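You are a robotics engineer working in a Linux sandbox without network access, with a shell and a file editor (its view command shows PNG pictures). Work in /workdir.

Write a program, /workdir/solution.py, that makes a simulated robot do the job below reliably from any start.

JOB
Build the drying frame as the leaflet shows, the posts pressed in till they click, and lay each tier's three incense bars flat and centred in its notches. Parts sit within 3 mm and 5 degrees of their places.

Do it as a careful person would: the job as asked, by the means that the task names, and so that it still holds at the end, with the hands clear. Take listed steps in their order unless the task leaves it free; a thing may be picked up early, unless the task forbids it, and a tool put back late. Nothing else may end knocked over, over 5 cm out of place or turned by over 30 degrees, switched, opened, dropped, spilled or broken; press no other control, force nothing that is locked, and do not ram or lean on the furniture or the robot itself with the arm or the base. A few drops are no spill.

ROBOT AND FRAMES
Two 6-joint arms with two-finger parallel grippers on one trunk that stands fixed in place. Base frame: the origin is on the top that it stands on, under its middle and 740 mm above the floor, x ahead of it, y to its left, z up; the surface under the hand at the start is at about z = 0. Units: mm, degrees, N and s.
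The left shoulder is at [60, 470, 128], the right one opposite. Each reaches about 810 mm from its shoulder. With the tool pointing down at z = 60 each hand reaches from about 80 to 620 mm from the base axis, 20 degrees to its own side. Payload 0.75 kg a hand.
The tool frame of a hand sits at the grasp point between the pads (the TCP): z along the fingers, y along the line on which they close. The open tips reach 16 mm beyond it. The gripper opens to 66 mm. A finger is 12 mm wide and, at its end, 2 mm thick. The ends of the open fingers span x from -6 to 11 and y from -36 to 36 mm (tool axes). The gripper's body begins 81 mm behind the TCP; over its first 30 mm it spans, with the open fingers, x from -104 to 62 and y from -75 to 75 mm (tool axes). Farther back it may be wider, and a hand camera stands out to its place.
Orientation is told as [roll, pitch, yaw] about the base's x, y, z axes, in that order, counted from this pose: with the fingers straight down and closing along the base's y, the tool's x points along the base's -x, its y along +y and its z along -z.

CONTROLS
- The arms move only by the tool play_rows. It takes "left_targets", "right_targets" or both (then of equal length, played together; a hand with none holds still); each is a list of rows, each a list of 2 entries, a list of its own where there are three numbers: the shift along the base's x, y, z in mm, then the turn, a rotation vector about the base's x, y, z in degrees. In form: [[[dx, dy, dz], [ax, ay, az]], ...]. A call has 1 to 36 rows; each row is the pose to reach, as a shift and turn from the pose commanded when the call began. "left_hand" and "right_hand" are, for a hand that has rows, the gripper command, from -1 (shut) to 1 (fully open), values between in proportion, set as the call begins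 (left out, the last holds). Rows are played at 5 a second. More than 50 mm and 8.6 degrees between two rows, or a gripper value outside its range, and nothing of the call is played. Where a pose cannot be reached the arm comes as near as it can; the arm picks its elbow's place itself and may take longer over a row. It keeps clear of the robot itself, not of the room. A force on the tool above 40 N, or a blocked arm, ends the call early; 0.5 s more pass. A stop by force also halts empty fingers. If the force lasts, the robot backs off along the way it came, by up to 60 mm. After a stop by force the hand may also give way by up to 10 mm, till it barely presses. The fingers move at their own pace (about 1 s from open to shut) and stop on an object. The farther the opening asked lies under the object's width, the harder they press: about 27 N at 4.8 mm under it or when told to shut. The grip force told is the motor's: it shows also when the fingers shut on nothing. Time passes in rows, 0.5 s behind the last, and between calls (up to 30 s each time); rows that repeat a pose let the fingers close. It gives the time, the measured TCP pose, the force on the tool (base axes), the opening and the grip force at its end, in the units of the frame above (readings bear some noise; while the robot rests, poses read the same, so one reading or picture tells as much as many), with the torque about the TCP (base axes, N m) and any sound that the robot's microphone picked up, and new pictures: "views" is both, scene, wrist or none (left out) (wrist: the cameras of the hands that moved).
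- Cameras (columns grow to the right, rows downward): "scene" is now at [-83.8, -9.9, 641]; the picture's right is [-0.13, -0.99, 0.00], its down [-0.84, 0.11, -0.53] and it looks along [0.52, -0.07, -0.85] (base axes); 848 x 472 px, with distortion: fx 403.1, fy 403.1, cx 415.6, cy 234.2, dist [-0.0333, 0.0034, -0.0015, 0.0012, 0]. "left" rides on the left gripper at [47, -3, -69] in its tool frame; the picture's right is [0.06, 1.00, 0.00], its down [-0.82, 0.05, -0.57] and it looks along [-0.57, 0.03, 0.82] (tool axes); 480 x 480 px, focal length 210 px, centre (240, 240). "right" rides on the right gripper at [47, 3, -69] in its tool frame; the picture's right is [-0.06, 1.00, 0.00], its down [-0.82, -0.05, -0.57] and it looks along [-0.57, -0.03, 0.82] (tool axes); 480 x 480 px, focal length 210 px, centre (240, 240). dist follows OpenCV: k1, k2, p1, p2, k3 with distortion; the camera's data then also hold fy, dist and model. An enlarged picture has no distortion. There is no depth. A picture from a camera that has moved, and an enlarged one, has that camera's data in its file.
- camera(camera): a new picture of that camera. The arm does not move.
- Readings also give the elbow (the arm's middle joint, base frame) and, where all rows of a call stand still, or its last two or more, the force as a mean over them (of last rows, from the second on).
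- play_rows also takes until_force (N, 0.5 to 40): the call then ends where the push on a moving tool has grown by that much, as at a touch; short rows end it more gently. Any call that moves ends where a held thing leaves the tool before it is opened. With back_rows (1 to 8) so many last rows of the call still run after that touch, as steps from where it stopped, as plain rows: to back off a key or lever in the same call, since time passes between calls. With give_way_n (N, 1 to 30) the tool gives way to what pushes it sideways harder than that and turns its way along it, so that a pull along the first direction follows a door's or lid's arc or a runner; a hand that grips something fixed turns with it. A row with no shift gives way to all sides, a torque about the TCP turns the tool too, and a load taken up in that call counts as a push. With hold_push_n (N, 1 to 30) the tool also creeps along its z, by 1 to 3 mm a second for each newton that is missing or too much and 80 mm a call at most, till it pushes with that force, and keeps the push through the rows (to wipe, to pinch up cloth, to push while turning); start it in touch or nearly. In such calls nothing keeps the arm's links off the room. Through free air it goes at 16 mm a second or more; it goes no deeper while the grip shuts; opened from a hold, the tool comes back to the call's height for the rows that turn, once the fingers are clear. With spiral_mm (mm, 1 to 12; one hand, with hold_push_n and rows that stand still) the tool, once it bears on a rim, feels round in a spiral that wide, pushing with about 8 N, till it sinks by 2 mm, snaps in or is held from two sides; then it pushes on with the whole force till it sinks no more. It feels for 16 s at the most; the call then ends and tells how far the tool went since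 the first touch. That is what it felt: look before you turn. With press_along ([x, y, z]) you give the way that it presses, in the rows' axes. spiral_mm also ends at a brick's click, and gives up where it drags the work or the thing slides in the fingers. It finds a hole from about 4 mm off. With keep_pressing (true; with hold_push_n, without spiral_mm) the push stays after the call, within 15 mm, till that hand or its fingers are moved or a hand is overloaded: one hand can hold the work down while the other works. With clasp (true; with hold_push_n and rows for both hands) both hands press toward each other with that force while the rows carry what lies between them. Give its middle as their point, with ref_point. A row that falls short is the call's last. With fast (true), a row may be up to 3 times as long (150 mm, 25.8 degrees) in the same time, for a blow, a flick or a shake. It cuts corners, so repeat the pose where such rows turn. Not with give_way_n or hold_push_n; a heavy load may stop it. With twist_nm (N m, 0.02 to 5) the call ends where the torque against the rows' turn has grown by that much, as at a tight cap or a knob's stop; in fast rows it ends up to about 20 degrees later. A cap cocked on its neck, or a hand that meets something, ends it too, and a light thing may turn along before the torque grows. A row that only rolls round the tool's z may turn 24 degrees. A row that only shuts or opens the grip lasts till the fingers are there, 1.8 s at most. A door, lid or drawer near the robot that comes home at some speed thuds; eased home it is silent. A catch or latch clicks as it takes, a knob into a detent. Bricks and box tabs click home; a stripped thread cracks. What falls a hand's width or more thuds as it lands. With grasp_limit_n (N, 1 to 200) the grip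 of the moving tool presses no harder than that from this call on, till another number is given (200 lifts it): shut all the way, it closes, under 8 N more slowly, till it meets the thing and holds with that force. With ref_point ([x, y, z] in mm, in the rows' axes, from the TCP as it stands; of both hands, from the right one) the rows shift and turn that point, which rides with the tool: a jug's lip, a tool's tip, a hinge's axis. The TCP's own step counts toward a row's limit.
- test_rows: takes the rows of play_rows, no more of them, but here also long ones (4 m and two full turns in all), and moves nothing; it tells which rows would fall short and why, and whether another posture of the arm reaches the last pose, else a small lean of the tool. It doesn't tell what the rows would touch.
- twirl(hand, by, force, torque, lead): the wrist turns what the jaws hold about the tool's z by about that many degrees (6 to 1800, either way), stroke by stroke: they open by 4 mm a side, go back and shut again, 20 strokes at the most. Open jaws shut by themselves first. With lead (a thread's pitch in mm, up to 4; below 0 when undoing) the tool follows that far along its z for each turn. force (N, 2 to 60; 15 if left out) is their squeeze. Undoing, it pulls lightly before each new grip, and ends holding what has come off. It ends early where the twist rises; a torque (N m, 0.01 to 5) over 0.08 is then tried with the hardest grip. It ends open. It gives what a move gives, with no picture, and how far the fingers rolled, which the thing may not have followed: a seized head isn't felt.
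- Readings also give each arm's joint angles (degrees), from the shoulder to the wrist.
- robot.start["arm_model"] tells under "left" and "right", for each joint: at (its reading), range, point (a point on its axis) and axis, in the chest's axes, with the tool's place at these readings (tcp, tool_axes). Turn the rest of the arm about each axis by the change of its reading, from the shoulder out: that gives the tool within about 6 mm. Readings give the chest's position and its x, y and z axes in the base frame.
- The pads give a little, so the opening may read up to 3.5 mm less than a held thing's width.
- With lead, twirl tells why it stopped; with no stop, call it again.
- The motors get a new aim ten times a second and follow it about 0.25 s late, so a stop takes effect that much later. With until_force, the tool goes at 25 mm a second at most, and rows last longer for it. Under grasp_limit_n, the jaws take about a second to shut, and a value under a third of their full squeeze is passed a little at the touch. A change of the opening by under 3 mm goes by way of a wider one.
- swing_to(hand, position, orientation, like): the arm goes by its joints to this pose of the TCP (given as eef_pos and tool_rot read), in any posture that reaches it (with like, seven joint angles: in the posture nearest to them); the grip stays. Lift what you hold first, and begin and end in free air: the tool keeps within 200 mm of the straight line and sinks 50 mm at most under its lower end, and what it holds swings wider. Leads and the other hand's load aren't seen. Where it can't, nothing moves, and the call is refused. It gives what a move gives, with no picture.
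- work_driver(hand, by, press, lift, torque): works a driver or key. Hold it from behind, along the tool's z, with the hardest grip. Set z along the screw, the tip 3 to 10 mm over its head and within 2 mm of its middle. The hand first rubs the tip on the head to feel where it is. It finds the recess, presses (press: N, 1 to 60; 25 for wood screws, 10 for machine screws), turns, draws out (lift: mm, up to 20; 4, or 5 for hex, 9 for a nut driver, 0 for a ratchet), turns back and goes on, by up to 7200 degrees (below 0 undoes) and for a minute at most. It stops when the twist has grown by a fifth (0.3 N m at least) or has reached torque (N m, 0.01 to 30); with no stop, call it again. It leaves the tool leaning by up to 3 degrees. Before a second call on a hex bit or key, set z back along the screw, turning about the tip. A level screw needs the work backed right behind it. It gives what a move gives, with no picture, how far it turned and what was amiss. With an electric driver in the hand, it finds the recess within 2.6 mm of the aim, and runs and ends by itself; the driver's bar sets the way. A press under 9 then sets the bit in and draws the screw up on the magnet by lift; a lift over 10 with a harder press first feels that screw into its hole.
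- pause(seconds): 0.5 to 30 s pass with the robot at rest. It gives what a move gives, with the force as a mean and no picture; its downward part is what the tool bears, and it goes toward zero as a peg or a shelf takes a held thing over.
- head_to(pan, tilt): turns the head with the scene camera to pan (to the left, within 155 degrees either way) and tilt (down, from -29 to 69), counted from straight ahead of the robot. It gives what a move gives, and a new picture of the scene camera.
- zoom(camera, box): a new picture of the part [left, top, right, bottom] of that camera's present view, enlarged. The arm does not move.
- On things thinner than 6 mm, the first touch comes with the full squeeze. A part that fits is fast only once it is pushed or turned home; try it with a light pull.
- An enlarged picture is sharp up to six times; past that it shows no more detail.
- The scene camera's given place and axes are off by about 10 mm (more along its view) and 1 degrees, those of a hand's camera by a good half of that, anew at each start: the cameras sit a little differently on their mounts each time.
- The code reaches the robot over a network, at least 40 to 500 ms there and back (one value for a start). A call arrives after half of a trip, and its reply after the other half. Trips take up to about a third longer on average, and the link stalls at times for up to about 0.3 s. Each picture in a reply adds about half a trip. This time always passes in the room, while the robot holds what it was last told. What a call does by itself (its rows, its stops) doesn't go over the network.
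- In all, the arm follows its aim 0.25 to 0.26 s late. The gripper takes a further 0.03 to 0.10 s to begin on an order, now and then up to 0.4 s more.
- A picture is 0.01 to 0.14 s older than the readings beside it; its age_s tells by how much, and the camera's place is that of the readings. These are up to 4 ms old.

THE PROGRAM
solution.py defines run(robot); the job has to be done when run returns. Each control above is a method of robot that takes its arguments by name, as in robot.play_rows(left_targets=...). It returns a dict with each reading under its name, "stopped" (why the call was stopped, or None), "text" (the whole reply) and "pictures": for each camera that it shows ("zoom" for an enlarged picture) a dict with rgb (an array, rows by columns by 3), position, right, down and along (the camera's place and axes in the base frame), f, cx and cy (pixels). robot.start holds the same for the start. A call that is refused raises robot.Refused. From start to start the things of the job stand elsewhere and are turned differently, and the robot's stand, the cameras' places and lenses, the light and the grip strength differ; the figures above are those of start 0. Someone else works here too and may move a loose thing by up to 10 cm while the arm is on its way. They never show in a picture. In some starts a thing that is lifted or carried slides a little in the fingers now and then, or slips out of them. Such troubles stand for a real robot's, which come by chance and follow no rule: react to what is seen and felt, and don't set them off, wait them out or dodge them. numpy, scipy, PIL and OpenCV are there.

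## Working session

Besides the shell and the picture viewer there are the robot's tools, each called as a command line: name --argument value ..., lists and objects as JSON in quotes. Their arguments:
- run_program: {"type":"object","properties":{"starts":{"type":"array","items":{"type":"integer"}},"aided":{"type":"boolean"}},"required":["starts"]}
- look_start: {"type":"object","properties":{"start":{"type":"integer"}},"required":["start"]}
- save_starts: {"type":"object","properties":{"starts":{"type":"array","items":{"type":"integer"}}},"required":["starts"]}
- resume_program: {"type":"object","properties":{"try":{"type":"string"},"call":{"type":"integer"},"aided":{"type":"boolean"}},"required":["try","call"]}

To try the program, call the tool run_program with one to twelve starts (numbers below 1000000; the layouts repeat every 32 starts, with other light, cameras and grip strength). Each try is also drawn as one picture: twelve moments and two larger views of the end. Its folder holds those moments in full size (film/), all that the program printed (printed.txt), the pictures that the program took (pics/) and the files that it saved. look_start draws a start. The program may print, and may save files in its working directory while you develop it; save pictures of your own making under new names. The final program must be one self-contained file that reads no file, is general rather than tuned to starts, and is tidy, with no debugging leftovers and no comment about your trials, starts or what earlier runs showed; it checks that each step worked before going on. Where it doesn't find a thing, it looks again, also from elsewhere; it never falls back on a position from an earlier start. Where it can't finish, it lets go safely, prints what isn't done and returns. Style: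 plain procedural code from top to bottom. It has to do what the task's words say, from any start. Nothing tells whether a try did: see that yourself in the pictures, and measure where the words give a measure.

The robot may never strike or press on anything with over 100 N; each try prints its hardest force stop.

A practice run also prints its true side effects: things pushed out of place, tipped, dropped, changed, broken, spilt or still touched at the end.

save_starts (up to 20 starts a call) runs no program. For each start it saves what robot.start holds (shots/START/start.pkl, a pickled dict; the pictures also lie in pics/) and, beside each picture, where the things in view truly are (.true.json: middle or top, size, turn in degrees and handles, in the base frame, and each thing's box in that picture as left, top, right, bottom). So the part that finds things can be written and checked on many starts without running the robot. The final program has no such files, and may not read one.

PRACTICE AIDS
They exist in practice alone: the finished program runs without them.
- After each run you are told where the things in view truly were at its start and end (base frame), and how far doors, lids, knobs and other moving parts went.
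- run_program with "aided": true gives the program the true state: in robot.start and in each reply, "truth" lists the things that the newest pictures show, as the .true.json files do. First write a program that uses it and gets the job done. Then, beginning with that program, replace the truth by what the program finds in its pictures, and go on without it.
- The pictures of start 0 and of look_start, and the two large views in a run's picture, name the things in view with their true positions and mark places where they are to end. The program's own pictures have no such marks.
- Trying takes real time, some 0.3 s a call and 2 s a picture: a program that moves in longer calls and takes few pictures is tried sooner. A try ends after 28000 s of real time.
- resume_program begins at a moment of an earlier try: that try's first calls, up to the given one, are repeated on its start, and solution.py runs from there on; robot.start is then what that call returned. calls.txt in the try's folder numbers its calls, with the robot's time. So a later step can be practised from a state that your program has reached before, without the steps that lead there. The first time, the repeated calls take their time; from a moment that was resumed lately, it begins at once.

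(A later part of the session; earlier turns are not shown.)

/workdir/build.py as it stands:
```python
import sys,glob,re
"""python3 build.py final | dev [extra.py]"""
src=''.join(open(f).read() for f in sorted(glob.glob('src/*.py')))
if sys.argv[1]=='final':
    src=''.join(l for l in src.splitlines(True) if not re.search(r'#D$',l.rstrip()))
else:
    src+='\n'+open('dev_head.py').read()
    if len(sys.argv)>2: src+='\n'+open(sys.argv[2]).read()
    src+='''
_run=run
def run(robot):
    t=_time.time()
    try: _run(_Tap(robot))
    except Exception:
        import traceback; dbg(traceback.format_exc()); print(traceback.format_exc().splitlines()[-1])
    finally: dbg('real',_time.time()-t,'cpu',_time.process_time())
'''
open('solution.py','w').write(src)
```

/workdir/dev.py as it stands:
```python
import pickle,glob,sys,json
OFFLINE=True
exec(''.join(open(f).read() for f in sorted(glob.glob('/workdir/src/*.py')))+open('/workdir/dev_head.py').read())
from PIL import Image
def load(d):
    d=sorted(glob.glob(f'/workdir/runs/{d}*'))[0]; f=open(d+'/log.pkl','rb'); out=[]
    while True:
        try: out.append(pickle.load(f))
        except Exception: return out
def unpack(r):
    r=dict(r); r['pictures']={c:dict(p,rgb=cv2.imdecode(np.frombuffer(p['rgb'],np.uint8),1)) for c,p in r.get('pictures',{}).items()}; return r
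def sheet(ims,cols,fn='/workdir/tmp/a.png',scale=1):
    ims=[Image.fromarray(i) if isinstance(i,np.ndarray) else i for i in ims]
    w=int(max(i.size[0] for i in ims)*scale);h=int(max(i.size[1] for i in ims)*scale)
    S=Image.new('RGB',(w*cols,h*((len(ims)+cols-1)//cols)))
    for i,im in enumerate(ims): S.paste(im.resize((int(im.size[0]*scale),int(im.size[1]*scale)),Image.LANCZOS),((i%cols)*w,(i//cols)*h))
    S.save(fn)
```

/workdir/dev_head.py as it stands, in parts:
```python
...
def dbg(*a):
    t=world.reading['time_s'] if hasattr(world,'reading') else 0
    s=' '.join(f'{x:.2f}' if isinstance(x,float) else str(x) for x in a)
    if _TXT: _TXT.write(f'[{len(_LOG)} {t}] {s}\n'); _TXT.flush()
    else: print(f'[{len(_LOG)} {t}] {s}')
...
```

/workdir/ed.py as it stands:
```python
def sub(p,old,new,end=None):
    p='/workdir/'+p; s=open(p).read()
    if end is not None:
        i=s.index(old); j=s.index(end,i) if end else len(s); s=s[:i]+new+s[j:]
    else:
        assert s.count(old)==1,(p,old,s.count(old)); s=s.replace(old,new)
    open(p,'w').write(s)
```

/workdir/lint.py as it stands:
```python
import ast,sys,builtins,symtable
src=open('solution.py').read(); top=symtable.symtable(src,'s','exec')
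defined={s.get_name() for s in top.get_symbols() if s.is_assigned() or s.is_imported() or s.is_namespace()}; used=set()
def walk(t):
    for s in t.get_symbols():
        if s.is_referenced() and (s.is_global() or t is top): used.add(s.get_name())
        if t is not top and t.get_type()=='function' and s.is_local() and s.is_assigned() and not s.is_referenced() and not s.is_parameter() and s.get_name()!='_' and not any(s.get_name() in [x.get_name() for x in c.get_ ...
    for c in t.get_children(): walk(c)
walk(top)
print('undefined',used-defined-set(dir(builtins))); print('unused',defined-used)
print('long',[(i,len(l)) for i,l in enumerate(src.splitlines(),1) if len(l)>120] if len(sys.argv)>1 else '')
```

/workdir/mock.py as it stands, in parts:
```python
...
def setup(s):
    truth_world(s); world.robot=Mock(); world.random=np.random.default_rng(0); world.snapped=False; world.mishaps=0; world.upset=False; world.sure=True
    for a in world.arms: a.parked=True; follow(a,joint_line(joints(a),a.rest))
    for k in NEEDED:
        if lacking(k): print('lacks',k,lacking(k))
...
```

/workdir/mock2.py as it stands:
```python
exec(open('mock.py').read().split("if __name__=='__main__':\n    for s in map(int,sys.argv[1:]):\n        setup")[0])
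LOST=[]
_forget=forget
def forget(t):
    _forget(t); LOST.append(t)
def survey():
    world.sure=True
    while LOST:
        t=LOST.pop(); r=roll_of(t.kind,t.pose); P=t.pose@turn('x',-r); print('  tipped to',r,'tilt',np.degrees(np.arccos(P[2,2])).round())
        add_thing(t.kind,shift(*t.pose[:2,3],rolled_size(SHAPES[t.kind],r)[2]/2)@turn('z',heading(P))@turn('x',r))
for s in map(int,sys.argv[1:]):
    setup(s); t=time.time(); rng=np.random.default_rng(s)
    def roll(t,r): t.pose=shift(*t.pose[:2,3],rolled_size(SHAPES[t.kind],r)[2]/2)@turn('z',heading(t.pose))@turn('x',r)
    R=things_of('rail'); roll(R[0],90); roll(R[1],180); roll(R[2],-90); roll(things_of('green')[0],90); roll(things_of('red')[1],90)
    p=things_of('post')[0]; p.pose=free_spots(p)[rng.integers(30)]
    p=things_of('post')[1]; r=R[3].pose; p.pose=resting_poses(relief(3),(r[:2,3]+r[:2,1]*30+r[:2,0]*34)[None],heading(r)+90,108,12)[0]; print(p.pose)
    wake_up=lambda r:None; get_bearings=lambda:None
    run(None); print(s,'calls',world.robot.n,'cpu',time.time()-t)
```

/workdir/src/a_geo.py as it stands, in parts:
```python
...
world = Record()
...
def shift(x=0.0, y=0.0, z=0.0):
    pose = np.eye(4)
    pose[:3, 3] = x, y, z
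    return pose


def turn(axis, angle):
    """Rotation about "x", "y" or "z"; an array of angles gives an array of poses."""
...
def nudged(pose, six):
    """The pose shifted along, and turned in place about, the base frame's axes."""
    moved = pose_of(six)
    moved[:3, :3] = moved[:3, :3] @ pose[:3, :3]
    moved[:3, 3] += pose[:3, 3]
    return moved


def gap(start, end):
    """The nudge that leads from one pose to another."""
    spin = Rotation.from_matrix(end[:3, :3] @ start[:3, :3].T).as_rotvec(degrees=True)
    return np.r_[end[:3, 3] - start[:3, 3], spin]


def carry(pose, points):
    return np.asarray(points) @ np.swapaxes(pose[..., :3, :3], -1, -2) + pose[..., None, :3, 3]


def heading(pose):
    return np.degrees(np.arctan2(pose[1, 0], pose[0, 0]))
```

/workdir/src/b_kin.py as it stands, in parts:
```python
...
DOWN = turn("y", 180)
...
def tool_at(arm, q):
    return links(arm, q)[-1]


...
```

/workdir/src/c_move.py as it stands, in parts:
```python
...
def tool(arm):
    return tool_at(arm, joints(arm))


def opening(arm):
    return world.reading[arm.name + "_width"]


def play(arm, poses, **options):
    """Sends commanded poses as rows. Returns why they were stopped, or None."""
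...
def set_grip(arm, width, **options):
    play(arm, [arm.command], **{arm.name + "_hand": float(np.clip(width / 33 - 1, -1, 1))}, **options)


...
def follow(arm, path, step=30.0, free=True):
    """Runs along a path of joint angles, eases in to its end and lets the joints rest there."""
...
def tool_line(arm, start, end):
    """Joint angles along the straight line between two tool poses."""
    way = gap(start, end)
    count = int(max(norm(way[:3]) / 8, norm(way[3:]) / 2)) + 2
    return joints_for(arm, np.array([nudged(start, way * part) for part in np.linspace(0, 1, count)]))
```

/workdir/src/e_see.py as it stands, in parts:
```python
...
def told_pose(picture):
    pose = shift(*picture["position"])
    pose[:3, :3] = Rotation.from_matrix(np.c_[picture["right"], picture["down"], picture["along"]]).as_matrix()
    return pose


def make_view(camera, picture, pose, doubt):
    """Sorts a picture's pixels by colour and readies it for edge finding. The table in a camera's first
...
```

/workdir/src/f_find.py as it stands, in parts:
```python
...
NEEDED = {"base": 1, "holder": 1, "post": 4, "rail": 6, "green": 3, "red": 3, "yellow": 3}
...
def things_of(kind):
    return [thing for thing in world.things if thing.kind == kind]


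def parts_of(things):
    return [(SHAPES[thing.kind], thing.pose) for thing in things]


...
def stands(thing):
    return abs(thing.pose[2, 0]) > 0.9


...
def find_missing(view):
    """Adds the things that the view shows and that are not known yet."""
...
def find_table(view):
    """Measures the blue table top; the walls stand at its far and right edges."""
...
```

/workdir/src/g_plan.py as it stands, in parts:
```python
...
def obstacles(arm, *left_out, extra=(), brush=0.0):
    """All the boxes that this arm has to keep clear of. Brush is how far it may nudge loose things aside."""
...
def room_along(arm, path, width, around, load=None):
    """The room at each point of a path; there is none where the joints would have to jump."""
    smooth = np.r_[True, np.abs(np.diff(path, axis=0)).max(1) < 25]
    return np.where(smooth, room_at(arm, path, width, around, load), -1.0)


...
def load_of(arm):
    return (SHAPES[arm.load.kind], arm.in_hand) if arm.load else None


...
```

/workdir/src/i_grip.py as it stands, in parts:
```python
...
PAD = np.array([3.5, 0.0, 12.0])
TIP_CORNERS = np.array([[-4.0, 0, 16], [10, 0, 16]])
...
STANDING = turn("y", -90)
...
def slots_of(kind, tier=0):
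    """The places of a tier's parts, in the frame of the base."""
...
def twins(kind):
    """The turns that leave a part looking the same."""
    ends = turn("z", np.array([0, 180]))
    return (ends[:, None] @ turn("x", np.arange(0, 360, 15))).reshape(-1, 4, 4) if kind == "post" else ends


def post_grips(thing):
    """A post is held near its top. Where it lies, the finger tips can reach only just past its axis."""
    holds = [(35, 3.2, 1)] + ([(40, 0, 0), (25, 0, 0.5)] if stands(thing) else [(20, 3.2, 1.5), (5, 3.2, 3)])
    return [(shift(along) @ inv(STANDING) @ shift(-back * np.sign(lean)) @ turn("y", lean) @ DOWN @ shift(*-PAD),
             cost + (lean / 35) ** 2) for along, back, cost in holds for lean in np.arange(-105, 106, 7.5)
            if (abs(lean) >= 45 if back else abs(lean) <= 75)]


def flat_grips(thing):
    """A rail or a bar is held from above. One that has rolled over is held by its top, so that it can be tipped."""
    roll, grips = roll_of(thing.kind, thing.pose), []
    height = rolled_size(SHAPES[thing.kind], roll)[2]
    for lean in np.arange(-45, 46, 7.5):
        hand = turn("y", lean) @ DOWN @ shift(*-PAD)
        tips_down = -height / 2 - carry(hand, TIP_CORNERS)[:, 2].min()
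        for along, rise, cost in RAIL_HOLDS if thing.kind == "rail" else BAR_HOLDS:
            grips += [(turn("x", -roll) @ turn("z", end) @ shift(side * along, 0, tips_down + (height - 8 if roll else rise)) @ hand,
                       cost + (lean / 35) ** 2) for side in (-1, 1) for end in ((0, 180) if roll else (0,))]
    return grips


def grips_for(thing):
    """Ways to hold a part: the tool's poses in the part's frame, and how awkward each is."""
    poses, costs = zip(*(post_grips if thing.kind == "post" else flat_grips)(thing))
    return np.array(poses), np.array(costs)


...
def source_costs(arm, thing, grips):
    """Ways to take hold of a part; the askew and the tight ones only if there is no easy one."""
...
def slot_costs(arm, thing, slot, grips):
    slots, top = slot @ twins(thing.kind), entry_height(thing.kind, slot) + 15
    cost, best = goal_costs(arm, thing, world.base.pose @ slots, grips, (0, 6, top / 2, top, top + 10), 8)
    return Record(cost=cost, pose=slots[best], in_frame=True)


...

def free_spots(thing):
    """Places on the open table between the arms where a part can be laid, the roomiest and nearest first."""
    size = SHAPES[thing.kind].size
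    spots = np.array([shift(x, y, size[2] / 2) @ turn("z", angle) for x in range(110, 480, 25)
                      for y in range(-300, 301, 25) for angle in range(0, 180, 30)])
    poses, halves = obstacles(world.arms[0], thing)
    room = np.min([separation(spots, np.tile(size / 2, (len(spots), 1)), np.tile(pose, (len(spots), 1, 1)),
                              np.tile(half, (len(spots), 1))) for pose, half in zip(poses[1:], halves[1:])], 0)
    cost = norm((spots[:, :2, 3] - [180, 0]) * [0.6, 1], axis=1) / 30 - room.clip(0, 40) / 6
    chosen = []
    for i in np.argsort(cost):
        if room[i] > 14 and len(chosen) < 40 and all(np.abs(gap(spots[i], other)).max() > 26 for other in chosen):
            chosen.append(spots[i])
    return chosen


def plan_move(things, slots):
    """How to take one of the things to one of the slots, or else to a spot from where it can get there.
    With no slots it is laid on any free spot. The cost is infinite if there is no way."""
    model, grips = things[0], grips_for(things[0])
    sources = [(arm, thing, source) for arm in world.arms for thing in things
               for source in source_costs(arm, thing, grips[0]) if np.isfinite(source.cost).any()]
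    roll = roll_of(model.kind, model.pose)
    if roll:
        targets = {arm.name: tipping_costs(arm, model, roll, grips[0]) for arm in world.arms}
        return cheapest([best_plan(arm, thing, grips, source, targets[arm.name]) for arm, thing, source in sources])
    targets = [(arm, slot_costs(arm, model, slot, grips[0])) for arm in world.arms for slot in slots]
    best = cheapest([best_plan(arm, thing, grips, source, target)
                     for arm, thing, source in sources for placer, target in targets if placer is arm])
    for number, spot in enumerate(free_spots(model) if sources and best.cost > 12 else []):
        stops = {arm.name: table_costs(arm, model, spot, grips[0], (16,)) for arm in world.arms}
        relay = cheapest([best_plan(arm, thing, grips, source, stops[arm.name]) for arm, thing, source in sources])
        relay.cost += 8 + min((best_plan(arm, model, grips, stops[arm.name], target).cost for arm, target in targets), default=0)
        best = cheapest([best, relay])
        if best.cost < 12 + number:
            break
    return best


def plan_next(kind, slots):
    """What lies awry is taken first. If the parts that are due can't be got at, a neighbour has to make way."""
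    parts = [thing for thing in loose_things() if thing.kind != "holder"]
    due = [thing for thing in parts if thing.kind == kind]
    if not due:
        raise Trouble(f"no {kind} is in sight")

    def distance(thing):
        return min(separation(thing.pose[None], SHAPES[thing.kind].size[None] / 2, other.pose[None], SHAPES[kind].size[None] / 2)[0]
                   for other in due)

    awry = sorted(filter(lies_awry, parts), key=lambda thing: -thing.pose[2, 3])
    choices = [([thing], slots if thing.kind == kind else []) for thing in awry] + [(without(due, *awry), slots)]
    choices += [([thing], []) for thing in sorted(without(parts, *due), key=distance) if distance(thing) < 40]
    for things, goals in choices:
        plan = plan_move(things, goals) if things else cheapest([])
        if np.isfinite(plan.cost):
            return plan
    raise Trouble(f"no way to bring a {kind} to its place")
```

```bash
cd /workdir; cat > t42.py <<'E'
exec(open('mock.py').read().split("if __name__=='__main__':\n    for s in map(int,sys.argv[1:]):\n        setup")[0])
setup(7); rng=np.random.default_rng(7)
p=things_of('post')[0]; S=free_spots(p)
for k in (28,0,5,10,20):
    p.pose=S[k]; g=grips_for(p)
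    print(p.pose[:3,3],heading(p.pose))
    for arm in world.arms:
        src=source_costs(arm,p,g[0]); print(' ',arm.name,'src',src[0].cost.round(0)[:18],len(src))
        if k==28:
          for slot in slots_of('post'): print('     slot',slot_costs(arm,p,slot,g[0]).cost.round(0)[:18])
E
python3 t42.py
```

```text
[ 110. -175.    6.] 59.99999999999999
  left src [inf inf inf inf inf inf inf inf inf inf inf inf inf inf inf inf inf inf] 3
     slot [inf inf  3.  3.  3.  2.  2.  2.  2.  0.  0.  0. inf inf inf inf inf inf]
     slot [inf  3.  3.  3.  3.  2.  2.  2.  2.  0.  0.  0.  0. inf inf inf inf inf]
     slot [inf inf  3.  3.  3.  2.  2.  2.  2.  0.  0.  0.  0.  2. inf inf inf inf]
     slot [ 4.  3.  3.  3.  3.  2.  2.  2.  2.  0.  0.  0.  0.  0. inf inf inf inf]
  right src [inf inf inf inf inf inf inf inf inf inf inf inf inf inf inf inf inf inf] 3
     slot [inf inf  3.  3.  3.  2.  2.  2.  2.  0.  0.  0.  0.  0. inf inf inf inf]
     slot [inf  3.  3.  3.  3.  2.  2.  2.  2.  0.  0.  0.  0.  0. inf inf inf inf]
     slot [inf inf  3.  3.  3.  2.  2.  2.  2.  0.  0.  0. inf inf inf inf inf inf]
     slot [inf  3.  3.  3.  3.  2.  2.  2.  2.  0.  0.  0.  0. inf inf inf inf inf]
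[110. 100.   6.] 119.99999999999999
  left src [inf inf inf inf inf inf inf inf inf inf inf inf inf inf inf inf inf inf] 3
  right src [inf inf inf inf inf inf inf inf inf inf inf inf inf inf inf inf inf inf] 3
[110. 125.   6.] 59.99999999999999
  left src [inf inf inf inf inf inf inf inf inf inf inf inf inf inf inf inf inf inf] 3
  right src [inf inf inf inf inf inf inf inf inf inf inf inf inf inf inf inf inf inf] 3
[110.  50.   6.] 150.0
  left src [inf inf inf inf inf inf inf inf inf inf inf inf inf inf inf inf inf inf] 3
  right src [inf inf inf inf inf inf inf inf inf inf inf inf inf inf inf inf inf inf] 3
[385. 100.   6.] 29.999999999999996
  left src [inf inf inf inf inf inf inf inf inf inf inf inf inf inf inf inf inf inf] 3
  right src [inf inf inf inf inf inf inf inf inf inf inf inf inf inf inf inf inf inf] 3
```

```bash
cd /workdir; cat > t42.py <<'E'
exec(open('dev.py').read())
p=Record(kind='post',pose=shift(0,0,6)); g,c=grips_for(p)
for x in g[:18]:
    T=[t for t in p.pose@twins('post')@x]; T=min(T[:24],key=lambda t:t[2,2])
    print(T[:3,2],carry(T,[PAD])[0],carry(T,TIP_CORNERS)[:,2])
E
python3 t42.py
```

```text
[ 0.26  0.   -0.97] [35.   0.   2.8] [ 0.88 -2.75]
[ 0.13  0.   -0.99] [35.   0.   2.8] [-0.19 -2.01]
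[ 0.  0. -1.] [35.   0.   2.8] [-1.2 -1.2]
[-0.13  0.   -0.99] [35.   0.   2.8] [-2.14 -0.32]
[-0.26  0.   -0.97] [35.   0.   2.8] [-3.    0.62]
[-0.38  0.   -0.92] [35.   0.   2.8] [-3.77  1.59]
[-0.5   0.   -0.87] [35.   0.   2.8] [-4.41  2.59]
[-0.61  0.   -0.79] [35.   0.   2.8] [-4.94  3.58]
[-0.71  0.   -0.71] [35.   0.   2.8] [-5.33  4.57]
[-0.71 -0.   -0.71] [35.  -0.   2.8] [ 5.27 -4.62]
[-0.61 -0.   -0.79] [35.  -0.   2.8] [ 4.19 -4.33]
[-0.5  -0.   -0.87] [35.  -0.   2.8] [ 3.09 -3.91]
[-0.38 -0.   -0.92] [35.  -0.   2.8] [ 1.97 -3.38]
[-0.26 -0.   -0.97] [35.  -0.   2.8] [ 0.88 -2.75]
[-0.13 -0.   -0.99] [35.  -0.   2.8] [-0.19 -2.01]
[-0. -0. -1.] [35.  -0.   2.8] [-1.2 -1.2]
[ 0.13 -0.   -0.99] [35.  -0.   2.8] [-2.14 -0.32]
[ 0.26 -0.   -0.97] [35.  -0.   2.8] [-3.    0.62]
```

```bash
cd /workdir; cat > /tmp/e.py <<'E'
import sys; sys.path.insert(0,'/workdir')
from ed import sub
sub('src/i_grip.py','def post_grips(thing):','''def post_grips(thing):
    """A post is held near its top. Where it lies, the finger tips can reach only just past its axis."""
    grips = []
    for lean in np.arange(-105, 106, 7.5):
        hand, side = turn("y", lean) @ DOWN @ shift(*-PAD), np.sign(lean)
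        back = side * ((-side * carry(hand, TIP_CORNERS)[:, 0]).max() - 4.2)
        holds = [(40, 0, 0), (25, 0, 0.5)] if stands(thing) and abs(lean) <= 75 else []
        if abs(lean) >= 52:
            holds += [(35, back, 1)] + ([] if stands(thing) else [(20, back, 1.5), (5, back, 3)])
        grips += [(shift(along) @ inv(STANDING) @ shift(out) @ hand, cost + (lean / 35) ** 2) for along, out, cost in holds]
    return grips


''','def flat_grips(')
sub('src/i_grip.py','''def free_spots(thing):
    """Places on the open table between the arms where a part can be laid, the roomiest and nearest first."""''','''def free_spots(thing, keep_off=()):
    """Places on the open table between the arms where a part can be laid, the roomiest and nearest first."""''')
sub('src/i_grip.py','''    poses, halves = obstacles(world.arms[0], thing)
''','''    wide = [(Record(size=part.size + 100), pose) for part, pose in parts_of(keep_off)]
    poses, halves = obstacles(world.arms[0], thing, extra=wide)
''')
sub('src/i_grip.py','def plan_move(things, slots):','def plan_move(things, slots, keep_off=()):')
sub('src/i_grip.py','enumerate(free_spots(model) if','enumerate(free_spots(model, keep_off) if')
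sub('src/i_grip.py','plan_move(things, goals) if things','plan_move(things, goals, [] if goals else due) if things')
E
python3 /tmp/e.py; python3 t42.py | head -9; (timeout 550 python3 mock2.py 0 > tmp/m0.txt 2>&1 &  timeout 550 python3 mock2.py 7 > tmp/m1.txt 2>&1; wait); grep -h "post" tmp/m0.txt tmp/m1.txt| cut -c1-150;  tail -n 2 tmp/m0.txt tmp/m1.txt
```

```text
[ 0.26  0.   -0.97] [35.    0.    7.35] [5.42 1.8 ]
[ 0.26  0.   -0.97] [20.    0.    7.35] [5.42 1.8 ]
[ 0.26  0.   -0.97] [5.   0.   7.35] [5.42 1.8 ]
[ 0.13  0.   -0.99] [35.    0.    6.61] [3.63 1.8 ]
[ 0.13  0.   -0.99] [20.    0.    6.61] [3.63 1.8 ]
[ 0.13  0.   -0.99] [5.   0.   6.61] [3.63 1.8 ]
[ 0.  0. -1.] [35.   0.   5.8] [1.8 1.8]
[ 0.  0. -1.] [20.   0.   5.8] [1.8 1.8]
[ 0.  0. -1.] [5.  0.  5.8] [1.8 1.8]
[0 8.2] plan post right 4.22 [ 424.47 -207.41   33.88] [ 39.53   0.   -14.58] [-0.61  0.    0.79] 36.00 True [ 63. -60.  52.]
[0 324.8] plan post left 6.54 [110. 175.   6.] [ 39.53   0.   -14.58] [-0.61  0.    0.79] 36.00 True [-63. -60.  52.]
[0 371.0] plan post left 0.51 [359.28 294.64  63.  ] [49.75  0.   -7.83] [-0.92  0.    0.38] 36.00 True [63. 60. 52.]
[0 414.6] plan post left 0.43 [405.78 295.24  63.  ] [50.69  0.   -6.49] [-0.97  0.    0.26] 36.00 True [-63.  60.  52.]
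[0 8.6] plan post right 6.98 [ 331.4  -365.52   20.33] [29.03  0.   11.66] [-0.5   0.   -0.87] 36.00 True [ 63. -60.  52.]
[0 333.8] plan post left 5.06 [ 110. -175.    6.] [ 39.53   0.   -14.58] [-0.61  0.    0.79] 36.00 True [-63. -60.  52.]
[0 384.0] plan post left 0.51 [407.48 263.9   63.  ] [49.75  0.   -7.83] [-0.92  0.    0.38] 36.00 True [63. 60. 52.]
[0 426.6] plan post left 0.43 [453.04 273.24  63.  ] [50.69  0.   -6.49] [-0.97  0.    0.26] 36.00 True [-63.  60.  52.]
==> tmp/m0.txt <==
The frame is built and filled.
0 calls 400 cpu 83.30280995368958

==> tmp/m1.txt <==
The frame is built and filled.
7 calls 400 cpu 85.8741762638092
```

```bash
cd /workdir; cat > inject.py <<'E'
# ---- practice only: lets parts fall on purpose
DROP_P=globals().get('DROP_P',0.5); STOP_AFTER=globals().get('STOP_AFTER',None); SEED=globals().get('SEED',0); DROP_MAX=globals().get('DROP_MAX',2)
_inj=Record(rng=None,armed=None,count={})
_pick0,_run_path0,_aim0,_fill0=pick,run_path,aim,fill
def _drop(arm,onward=None):
    _inj.armed=None; rng=_inj.rng; thing=arm.load
    if onward is not None and rng.random()<0.5:
        for _ in range(10):
            T=nudged(tool(arm),np.r_[0,0,rng.uniform(0,25),rng.normal(size=2)*16,0]); line=tool_line(arm,tool(arm),T)
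            if room_along(arm,line,opening(arm),obstacles(arm),load_of(arm)).min()>8: follow(arm,line); onward=None; break
    dbg('INJECT',thing.kind,(tool(arm)@arm.in_hand)[:3,3],(tool(arm)@arm.in_hand)[2,:3])
    arm.load=None; poses=[arm.command]*2
    if onward is not None and len(onward): poses=[nudged(arm.command,gap(tool(arm),T)) for T in tool_at(arm,onward[1::2][:3])] or poses
    play(arm,poses,**{arm.name+'_hand':float((opening(arm)+8)/33-1)})
    play(arm,[arm.command]*2); set_grip(arm,0); arm.load=thing; play(arm,[arm.command]*3)
    dbg('INJECT still held')
def pick(plan):
    _pick0(plan)
    if _inj.rng is None: _inj.rng=np.random.default_rng(int(abs(world.robot.start['left_eef_pos'][0])*10)+SEED)
    _inj.armed=None
    if plan.in_frame and _inj.count.get(_inj.step,0)<DROP_MAX and _inj.rng.random()<DROP_P:
        _inj.count[_inj.step]=_inj.count.get(_inj.step,0)+1
        _inj.armed=_inj.rng.choice(['carry','hover','lift'],p=[.8,.13,.07])
        if _inj.armed=='lift': _drop(plan.arm)
def run_path(arm,path,step=30.0):
    if arm.load and _inj.armed=='carry' and step==30 and len(path)>4:
        k=int(_inj.rng.uniform(0.05,1)*len(path))+1
        _run_path0(arm,path[:k]); _drop(arm,path[k:]); path=path[k-1:]
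    _run_path0(arm,path,step)
def aim(arm,slot):
    if _inj.armed is not None: _drop(arm)
    return _aim0(arm,slot)
def fill(kind,tier):
    _inj.step=(kind,tier)
    if STOP_AFTER is not None and tier>STOP_AFTER: return
    _fill0(kind,tier)
E
(echo "STOP_AFTER=0; DROP_P=0.6"; cat inject.py) > tmp/x.py; python3 build.py dev tmp/x.py; python3 lint.py x | tail -3 | head -2; python3 - <<'E'
exec(open('/workdir/dev.py').read())
import time,io,contextlib,resource
def undist(p):
    K=np.array([[p['f'],0,p['cx']-.5],[0,p.get('fy',p['f']),p['cy']-.5],[0,0,1]]); return dict(p,rgb=cv2.undistort(p['rgb'],K,np.array(p['dist'],float)))
for s in (0,1,2,3,4,5,6,7):
    st=pickle.load(open(f'shots/{s}/start.pkl','rb')); p=undist(st['pictures']['scene']); world.balance={}; world.things=[]; world.reading=st; world.upset=False
    v=make_view('scene',p,told_pose(p),np.zeros(6)); t0=time.time(); find_table(v)
    with contextlib.redirect_stdout(io.StringIO()): find_missing(v)
    print(s,{k:len(things_of(k)) for k in NEEDED if len(things_of(k))!=NEEDED[k]},round(time.time()-t0,1),resource.getrusage(0).ru_maxrss//1000)
E
```

```text
undefined {'RESUME'}
unused set()
0 {} 16.2 163
1 {} 17.6 163
2 {} 16.4 169
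3 {} 17.4 197
4 {} 17.3 197
5 {} 15.7 197
6 {'rail': 5} 15.7 197
7 {} 14.3 197
```

```bash
cd /workdir && ls && wc -l src/*.py && cat build.py && cat tmp/x.py && cat inject.py
```

```text
body.py
build.py
cmp.py
dev.py
dev_head.py
e1.py
e2.py
ed.py
explib.py
geo0.py
inject.py
kin0.py
lint.py
mk.sh
mock.py
mock2.py
old
pics
rp.py
runs
sheet.py
shots
solution.py
src
start0
t1.py
t10.py
t11.py
t12.py
t13.py
t14.py
t15.py
t16.py
t17.py
t18.py
t19.py
t2.py
t20.py
t21.py
t22.py
t23.py
t24.py
t25.py
t26.py
t27.py
t28.py
t29.py
t3.py
t30.py
t31.py
t32.py
t33.py
t34.py
t35.py
t36.py
t37.py
t38.py
t39.py
t4.py
t40.py
t41.py
t42.py
t5.py
t6.py
t7.py
t8.py
t9.py
tmp
truth18.py
v.py
vis0.py
   76 src/a_geo.py
   79 src/b_kin.py
  136 src/c_move.py
  106 src/d_shapes.py
  231 src/e_see.py
  337 src/f_find.py
  194 src/g_plan.py
  113 src/h_cal.py
  203 src/i_grip.py
  266 src/j_hands.py
  174 src/z_run.py
 1915 total
import sys,glob,re
"""python3 build.py final | dev [extra.py]"""
src=''.join(open(f).read() for f in sorted(glob.glob('src/*.py')))
if sys.argv[1]=='final':
    src=''.join(l for l in src.splitlines(True) if not re.search(r'#D$',l.rstrip()))
else:
    src+='\n'+open('dev_head.py').read()
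    if len(sys.argv)>2: src+='\n'+open(sys.argv[2]).read()
    src+='''
_run=run
def run(robot):
    t=_time.time()
    try: _run(_Tap(robot))
    except Exception:
        import traceback; dbg(traceback.format_exc()); print(traceback.format_exc().splitlines()[-1])
    finally: dbg('real',_time.time()-t,'cpu',_time.process_time())
'''
open('solution.py','w').write(src)
STOP_AFTER=0; DROP_P=0.6
# ---- practice only: lets parts fall on purpose
DROP_P=globals().get('DROP_P',0.5); STOP_AFTER=globals().get('STOP_AFTER',None); SEED=globals().get('SEED',0); DROP_MAX=globals().get('DROP_MAX',2)
_inj=Record(rng=None,armed=None,count={})
_pick0,_run_path0,_aim0,_fill0=pick,run_path,aim,fill
def _drop(arm,onward=None):
    _inj.armed=None; rng=_inj.rng; thing=arm.load
    if onward is not None and rng.random()<0.5:
        for _ in range(10):
            T=nudged(tool(arm),np.r_[0,0,rng.uniform(0,25),rng.normal(size=2)*16,0]); line=tool_line(arm,tool(arm),T)
            if room_along(arm,line,opening(arm),obstacles(arm),load_of(arm)).min()>8: follow(arm,line); onward=None; break
    dbg('INJECT',thing.kind,(tool(arm)@arm.in_hand)[:3,3],(tool(arm)@arm.in_hand)[2,:3])
    arm.load=None; poses=[arm.command]*2
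    if onward is not None and len(onward): poses=[nudged(arm.command,gap(tool(arm),T)) for T in tool_at(arm,onward[1::2][:3])] or poses
    play(arm,poses,**{arm.name+'_hand':float((opening(arm)+8)/33-1)})
    play(arm,[arm.command]*2); set_grip(arm,0); arm.load=thing; play(arm,[arm.command]*3)
    dbg('INJECT still held')
def pick(plan):
    _pick0(plan)
    if _inj.rng is None: _inj.rng=np.random.default_rng(int(abs(world.robot.start['left_eef_pos'][0])*10)+SEED)
    _inj.armed=None
    if plan.in_frame and _inj.count.get(_inj.step,0)<DROP_MAX and _inj.rng.random()<DROP_P:
        _inj.count[_inj.step]=_inj.count.get(_inj.step,0)+1
        _inj.armed=_inj.rng.choice(['carry','hover','lift'],p=[.8,.13,.07])
        if _inj.armed=='lift': _drop(plan.arm)
def run_path(arm,path,step=30.0):
    if arm.load and _inj.armed=='carry' and step==30 and len(path)>4:
        k=int(_inj.rng.uniform(0.05,1)*len(path))+1
        _run_path0(arm,path[:k]); _drop(arm,path[k:]); path=path[k-1:]
    _run_path0(arm,path,step)
def aim(arm,slot):
    if _inj.armed is not None: _drop(arm)
    return _aim0(arm,slot)
def fill(kind,tier):
    _inj.step=(kind,tier)
    if STOP_AFTER is not None and tier>STOP_AFTER: return
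    _fill0(kind,tier)
# ---- practice only: lets parts fall on purpose
DROP_P=globals().get('DROP_P',0.5); STOP_AFTER=globals().get('STOP_AFTER',None); SEED=globals().get('SEED',0); DROP_MAX=globals().get('DROP_MAX',2)
_inj=Record(rng=None,armed=None,count={})
_pick0,_run_path0,_aim0,_fill0=pick,run_path,aim,fill
def _drop(arm,onward=None):
    _inj.armed=None; rng=_inj.rng; thing=arm.load
    if onward is not None and rng.random()<0.5:
        for _ in range(10):
            T=nudged(tool(arm),np.r_[0,0,rng.uniform(0,25),rng.normal(size=2)*16,0]); line=tool_line(arm,tool(arm),T)
            if room_along(arm,line,opening(arm),obstacles(arm),load_of(arm)).min()>8: follow(arm,line); onward=None; break
    dbg('INJECT',thing.kind,(tool(arm)@arm.in_hand)[:3,3],(tool(arm)@arm.in_hand)[2,:3])
    arm.load=None; poses=[arm.command]*2
    if onward is not None and len(onward): poses=[nudged(arm.command,gap(tool(arm),T)) for T in tool_at(arm,onward[1::2][:3])] or poses
    play(arm,poses,**{arm.name+'_hand':float((opening(arm)+8)/33-1)})
    play(arm,[arm.command]*2); set_grip(arm,0); arm.load=thing; play(arm,[arm.command]*3)
    dbg('INJECT still held')
def pick(plan):
    _pick0(plan)
    if _inj.rng is None: _inj.rng=np.random.default_rng(int(abs(world.robot.start['left_eef_pos'][0])*10)+SEED)
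    _inj.armed=None
    if plan.in_frame and _inj.count.get(_inj.step,0)<DROP_MAX and _inj.rng.random()<DROP_P:
        _inj.count[_inj.step]=_inj.count.get(_inj.step,0)+1
        _inj.armed=_inj.rng.choice(['carry','hover','lift'],p=[.8,.13,.07])
        if _inj.armed=='lift': _drop(plan.arm)
def run_path(arm,path,step=30.0):
    if arm.load and _inj.armed=='carry' and step==30 and len(path)>4:
        k=int(_inj.rng.uniform(0.05,1)*len(path))+1
        _run_path0(arm,path[:k]); _drop(arm,path[k:]); path=path[k-1:]
    _run_path0(arm,path,step)
def aim(arm,slot):
    if _inj.armed is not None: _drop(arm)
    return _aim0(arm,slot)
def fill(kind,tier):
    _inj.step=(kind,tier)
    if STOP_AFTER is not None and tier>STOP_AFTER: return
    _fill0(kind,tier)
```

```bash
cd /workdir && cat src/a_geo.py src/b_kin.py src/c_move.py
```

```text
"""Builds the drying frame: four posts, then three tiers of two rails and three incense bars.

Lengths are in mm and angles in degrees. Poses are 4x4 matrices in the robot's base frame. A part's own
frame sits in its middle, with x along its length.
"""
from types import SimpleNamespace as Record

import cv2
import numpy as np
from numpy.linalg import inv, norm
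from scipy.spatial.transform import Rotation

world = Record()


class Trouble(Exception):
    """A step did not work out."""


# ---------------------------------------------------------------- geometry

def unit(v):
    v = np.asarray(v, float)
    return v / np.maximum(norm(v, axis=-1, keepdims=True), 1e-9)


def shift(x=0.0, y=0.0, z=0.0):
    pose = np.eye(4)
    pose[:3, 3] = x, y, z
    return pose


def turn(axis, angle):
    """Rotation about "x", "y" or "z"; an array of angles gives an array of poses."""
    i, j = {"x": (1, 2), "y": (2, 0), "z": (0, 1)}[axis]
    angle = np.radians(angle)
    pose = np.tile(np.eye(4), np.shape(angle) + (1, 1))
    pose[..., i, i] = pose[..., j, j] = np.cos(angle)
    pose[..., j, i] = np.sin(angle)
    pose[..., i, j] = -np.sin(angle)
    return pose


def pose_of(six):
    """The pose of a shift and a rotation vector."""
    pose = shift(*six[:3])
    pose[:3, :3] = cv2.Rodrigues(np.radians(six[3:]))[0]
    return pose


def six_of(pose):
    return np.r_[pose[:3, 3], Rotation.from_matrix(pose[:3, :3]).as_rotvec(degrees=True)]


def nudged(pose, six):
    """The pose shifted along, and turned in place about, the base frame's axes."""
    moved = pose_of(six)
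    moved[:3, :3] = moved[:3, :3] @ pose[:3, :3]
    moved[:3, 3] += pose[:3, 3]
    return moved


def gap(start, end):
    """The nudge that leads from one pose to another."""
    spin = Rotation.from_matrix(end[:3, :3] @ start[:3, :3].T).as_rotvec(degrees=True)
    return np.r_[end[:3, 3] - start[:3, 3], spin]


def carry(pose, points):
    return np.asarray(points) @ np.swapaxes(pose[..., :3, :3], -1, -2) + pose[..., None, :3, 3]


def heading(pose):
    return np.degrees(np.arctan2(pose[1, 0], pose[0, 0]))


# ---------------------------------------------------------------- kinematics

SIDES = {"left": 1, "right": -1}
UPPER_ARM, FOREARM, HAND = np.array([59.55, 0.0, 300.0]), 300.0, 199.75
JOINT_AXES = "zyyzyz"
JOINT_LOW = np.array([-165, -95, 25, -165, -98, -168])
JOINT_HIGH = np.array([165, 66, 168, 165, 120, 168])
DOWN = turn("y", 180)


def links(arm, q):
    """The frames after each of the six joints, and the tool's."""
    q = np.asarray(q, float)
    offsets = [shift(*arm.shoulder), shift(), shift(*UPPER_ARM), shift(z=FOREARM), shift(), shift()]
    frames, frame = [], np.eye(4)
    for joint, (axis, offset) in enumerate(zip(JOINT_AXES, offsets)):
        frame = frame @ offset @ turn(axis, q[..., joint])
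        frames.append(frame)
    return frames + [frame @ shift(z=HAND)]


def tool_at(arm, q):
    return links(arm, q)[-1]


def joints_for(arm, pose):
    """Joint angles for a tool pose or an array of them, elbow up; NaN where it is out of reach."""
    wrist = pose[..., :3, 3] - HAND * pose[..., :3, 2] - arm.shoulder
    out, up = np.hypot(wrist[..., 0], wrist[..., 1]), wrist[..., 2]
    upper, kink = norm(UPPER_ARM), np.arctan2(UPPER_ARM[0], UPPER_ARM[2])
    cosine = (out ** 2 + up ** 2 - upper ** 2 - FOREARM ** 2) / (2 * upper * FOREARM)
    bend = np.arccos(np.where(np.abs(cosine) <= 1, cosine, np.nan))
    lean = np.arctan2(out, up) - np.arctan2(FOREARM * np.sin(bend), upper + FOREARM * np.cos(bend))
    q1, q2, q3 = np.degrees([np.arctan2(wrist[..., 1], wrist[..., 0]), lean - kink, bend + kink])
    rest = turn("y", -q2 - q3) @ turn("z", -q1) @ pose
    q4, q5, q6 = np.degrees([np.arctan2(rest[..., 1, 2], rest[..., 0, 2]),
                             np.arccos(np.clip(rest[..., 2, 2], -1, 1)),
                             np.arctan2(rest[..., 2, 1], -rest[..., 2, 0])])
    return np.stack([q1, q2, q3, q4, q5, q6], -1)


def jacobian(arm, q):
    """The tool's nudge for one degree of each joint."""
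    frames = links(arm, q)
    axes = np.array([frame[:3, "xyz".index(axis)] for frame, axis in zip(frames, JOINT_AXES)])
    levers = frames[-1][:3, 3] - np.array([frame[:3, 3] for frame in frames[:6]])
    return np.vstack([np.radians(np.cross(axes, levers)).T, axes.T])


def weight_torques(arm, q):
    """Roughly what the arm's own weight puts on each joint, in N m."""
    frames = links(arm, q)
    origins = [frame[:3, 3] for frame in frames]
    masses = [(1, 0.8, (origins[1] + origins[2]) / 2), (3, 0.9, (origins[2] + origins[3]) / 2),
              (5, 0.75, carry(frames[6], [[-15, 0, -100]])[0])]
    torques = np.zeros(6)
    for joint, axis in enumerate(JOINT_AXES):
        moment = sum(mass * (centre - origins[joint]) for last, mass, centre in masses if joint <= last)
        axle = frames[joint][:3, "xyz".index(axis)]
        torques[joint] = 9.81e-3 * (moment[0] * axle[1] - moment[1] * axle[0])
    return torques


def read_pose(arm):
    pose = shift(*world.reading[arm.name + "_eef_pos"])
    pose[:3, :3] = Rotation.from_euler("xyz", world.reading[arm.name + "_tool_rot"], degrees=True).as_matrix()
    return pose @ DOWN


def read_joints(arm):
    """The motors' angles, made finer by the tool pose that is read with them."""
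    q = np.array(world.reading[arm.name + "_joint angles"])[[0, 1, 3, 4, 5, 6]]
    q = q * ([-1, 1, 1, -1, 1, -1] if arm.name == "left" else 1)
    weights = np.array([0.5, 0.5, 0.5, 1, 1, 1])
    slope = jacobian(arm, q) * weights[:, None]
    miss = gap(tool_at(arm, q), read_pose(arm)) * weights
    return q + np.linalg.solve(slope.T @ slope + np.eye(6), slope.T @ miss)


# ---------------------------------------------------------------- moving soft arms

# A joint rests at its command + bias + sag * torque - (friction + drag * |torque|) * way of its last move.
LAG = np.array([[0, 0.2, 0, 0, 0, 0], [0, 0.14, 0.15, 0.3, 0.3, 0], [0.3, 0.18, 0.1, 0.2, 0.08, 0.35],
                [0, 0.07, 0.08, 0, 0, 0]]).T
LAG_DOUBT = np.array([[0.2, 0.4, 0.5, 0.25, 0.25, 0.3], [0.01, 0.05, 0.05, 0.3, 0.3, 0.01],
                      [0.08, 0.2, 0.15, 0.1, 0.08, 0.15], [0, 0.03, 0.03, 0, 0, 0]]).T
STIFFNESS = np.radians([260, 260, 260, 60, 80, 40])
EMPTY = 5.0


def new_arm(name):
    arm = Record(name=name, shoulder=np.array([60.0, 470.0 * SIDES[name], 128.0]), offsets=np.zeros(6),
                 lag=LAG.copy(), lag_doubt=np.array([np.diag(row ** 2) for row in LAG_DOUBT]), load=None,
                 adrift=False)
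    arm.command = tool_at(arm, read_joints(arm) - LAG[:, 1] * weight_torques(arm, read_joints(arm)))
    return arm


def joints(arm):
    """The true joint angles."""
    return read_joints(arm) + arm.offsets


def tool(arm):
    return tool_at(arm, joints(arm))


def opening(arm):
    return world.reading[arm.name + "_width"]


def play(arm, poses, **options):
    """Sends commanded poses as rows. Returns why they were stopped, or None."""
    steps = []
    for before, pose in zip([arm.command, *poses], poses):
        way = gap(before, pose)
        count = int(max(norm(way[:3]) / 45, norm(way[3:]) / 8)) + 1
        steps += [nudged(before, way * part / count) for part in range(1, count + 1)]
    for first in range(0, len(steps), 36):
        batch = steps[first:first + 36]
        rows = [gap(arm.command, pose).reshape(2, 3).tolist() for pose in batch]
        world.reading = world.robot.play_rows(**{arm.name + "_targets": rows}, **options)
        world.snapped |= "snap" in str(world.reading.get("heard"))
        arm.adrift |= bool(world.reading["stopped"])
        arm.command = resting_command(arm) if world.reading["stopped"] else batch[-1]
        if arm.load and opening(arm) < EMPTY:
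            raise Trouble(f"the {arm.load.kind} has slipped out")
        if world.reading["stopped"]:
            return world.reading["stopped"]
    return None


def set_grip(arm, width, **options):
    play(arm, [arm.command], **{arm.name + "_hand": float(np.clip(width / 33 - 1, -1, 1))}, **options)


def lag_terms(arm, q, way):
    torques = weight_torques(arm, q)
    return np.c_[np.ones(6), torques, -way, -way * np.abs(torques)]


def command_for(arm, q, way):
    """The joint command that brings the joints to q against their weight and friction."""
    return q - arm.offsets - (arm.lag * lag_terms(arm, q, way)).sum(1)


def resting_command(arm):
    """The command under which the joints rest where they are. After a stop it is known in no other way."""
    return tool_at(arm, command_for(arm, joints(arm), np.zeros(6)))


def learn_lag(arm, q, way, travel):
    """Updates the lag model with how far the joints have come to rest from q."""
    miss, terms = np.clip(joints(arm) - q, -1, 1), lag_terms(arm, q, way)
    for joint in np.flatnonzero(way):
        doubt, row = arm.lag_doubt[joint], terms[joint]
        doubt += np.diag([0.02, 0, 0.008, 0]) ** 2 * (1 + travel / 40)
        gain = doubt @ row / (row @ doubt @ row + 0.18 ** 2)
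        arm.lag[joint] += gain * miss[joint]
        arm.lag[joint, 2:] = arm.lag[joint, 2:].clip(0, 1)
        doubt -= np.outer(gain, row @ doubt)


def row_lengths(poses, step):
    """How many rows each step between poses needs."""
    cosine = (np.einsum("nij,nij->n", poses[1:, :3, :3], poses[:-1, :3, :3]) - 1) / 2
    return np.maximum(norm(np.diff(poses[:, :3, 3], axis=0), axis=1) / step,
                      np.degrees(np.arccos(np.clip(cosine, -1, 1))) / 6)


def follow(arm, path, step=30.0, free=True):
    """Runs along a path of joint angles, eases in to its end and lets the joints rest there."""
    path = np.vstack([joints(arm), path])
    poses = tool_at(arm, path)
    done = np.r_[0, np.cumsum(row_lengths(poses, step) + 1e-6)]
    left = np.r_[0, np.cumsum(np.minimum(0.08 * 2.0 ** np.arange(int(done[-1]) + 6).clip(0, 5), 1))]
    marks = done[-1] - left[left < done[-1]][::-1]
    commands, anchor, way = [], path[0], np.zeros(6)
    for q in np.array([np.interp(marks, done, column) for column in path.T]).T:
        moved = np.abs(q - anchor) > 0.015
        way, anchor = np.where(moved, np.sign(q - anchor), way), np.where(moved, q, anchor)
        commands.append(command_for(arm, q, way))
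    commands += [commands[-1], commands[-1], command_for(arm, path[-1], np.zeros(6))]
    stopped = play(arm, tool_at(arm, commands))
    if free and not stopped and arm.adrift:
        arm.command, arm.adrift = resting_command(arm), np.abs(path[-1] - path[0]).min() < 1
    elif free and not stopped:
        learn_lag(arm, path[-1], way, norm(poses[-1, :3, 3] - poses[0, :3, 3]))
    return stopped


def push_down(arm, pose, force, sway=0.0):
    """Bears down at a tool pose with about that force; with sway, it also rubs round in a circle."""
    q = joints_for(arm, pose)
    if np.isnan(q).any():
        raise Trouble("the place is out of reach")
    bend = -force * np.degrees(jacobian(arm, q)[2]) / 1000 / STIFFNESS
    command = tool_at(arm, command_for(arm, q, np.clip(bend / 0.2, -1, 1)) + bend)
    poses = [nudged(arm.command, gap(arm.command, command) * part / 3) for part in (1, 2, 3)]
    poses += [nudged(command, sway * np.array([np.cos(angle), np.sin(angle), 0, 0, 0, 0.25 * np.sin(2 * angle)]))
              for angle in np.radians(np.arange(0, 450, 30)) if sway]
    return play(arm, poses + [command] * 3)


def joint_line(start, end):
    return np.linspace(start, end, int(np.abs(end - start).max() / 2) + 2)


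def tool_line(arm, start, end):
    """Joint angles along the straight line between two tool poses."""
    way = gap(start, end)
    count = int(max(norm(way[:3]) / 8, norm(way[3:]) / 2)) + 2
    return joints_for(arm, np.array([nudged(start, way * part) for part in np.linspace(0, 1, count)]))
```

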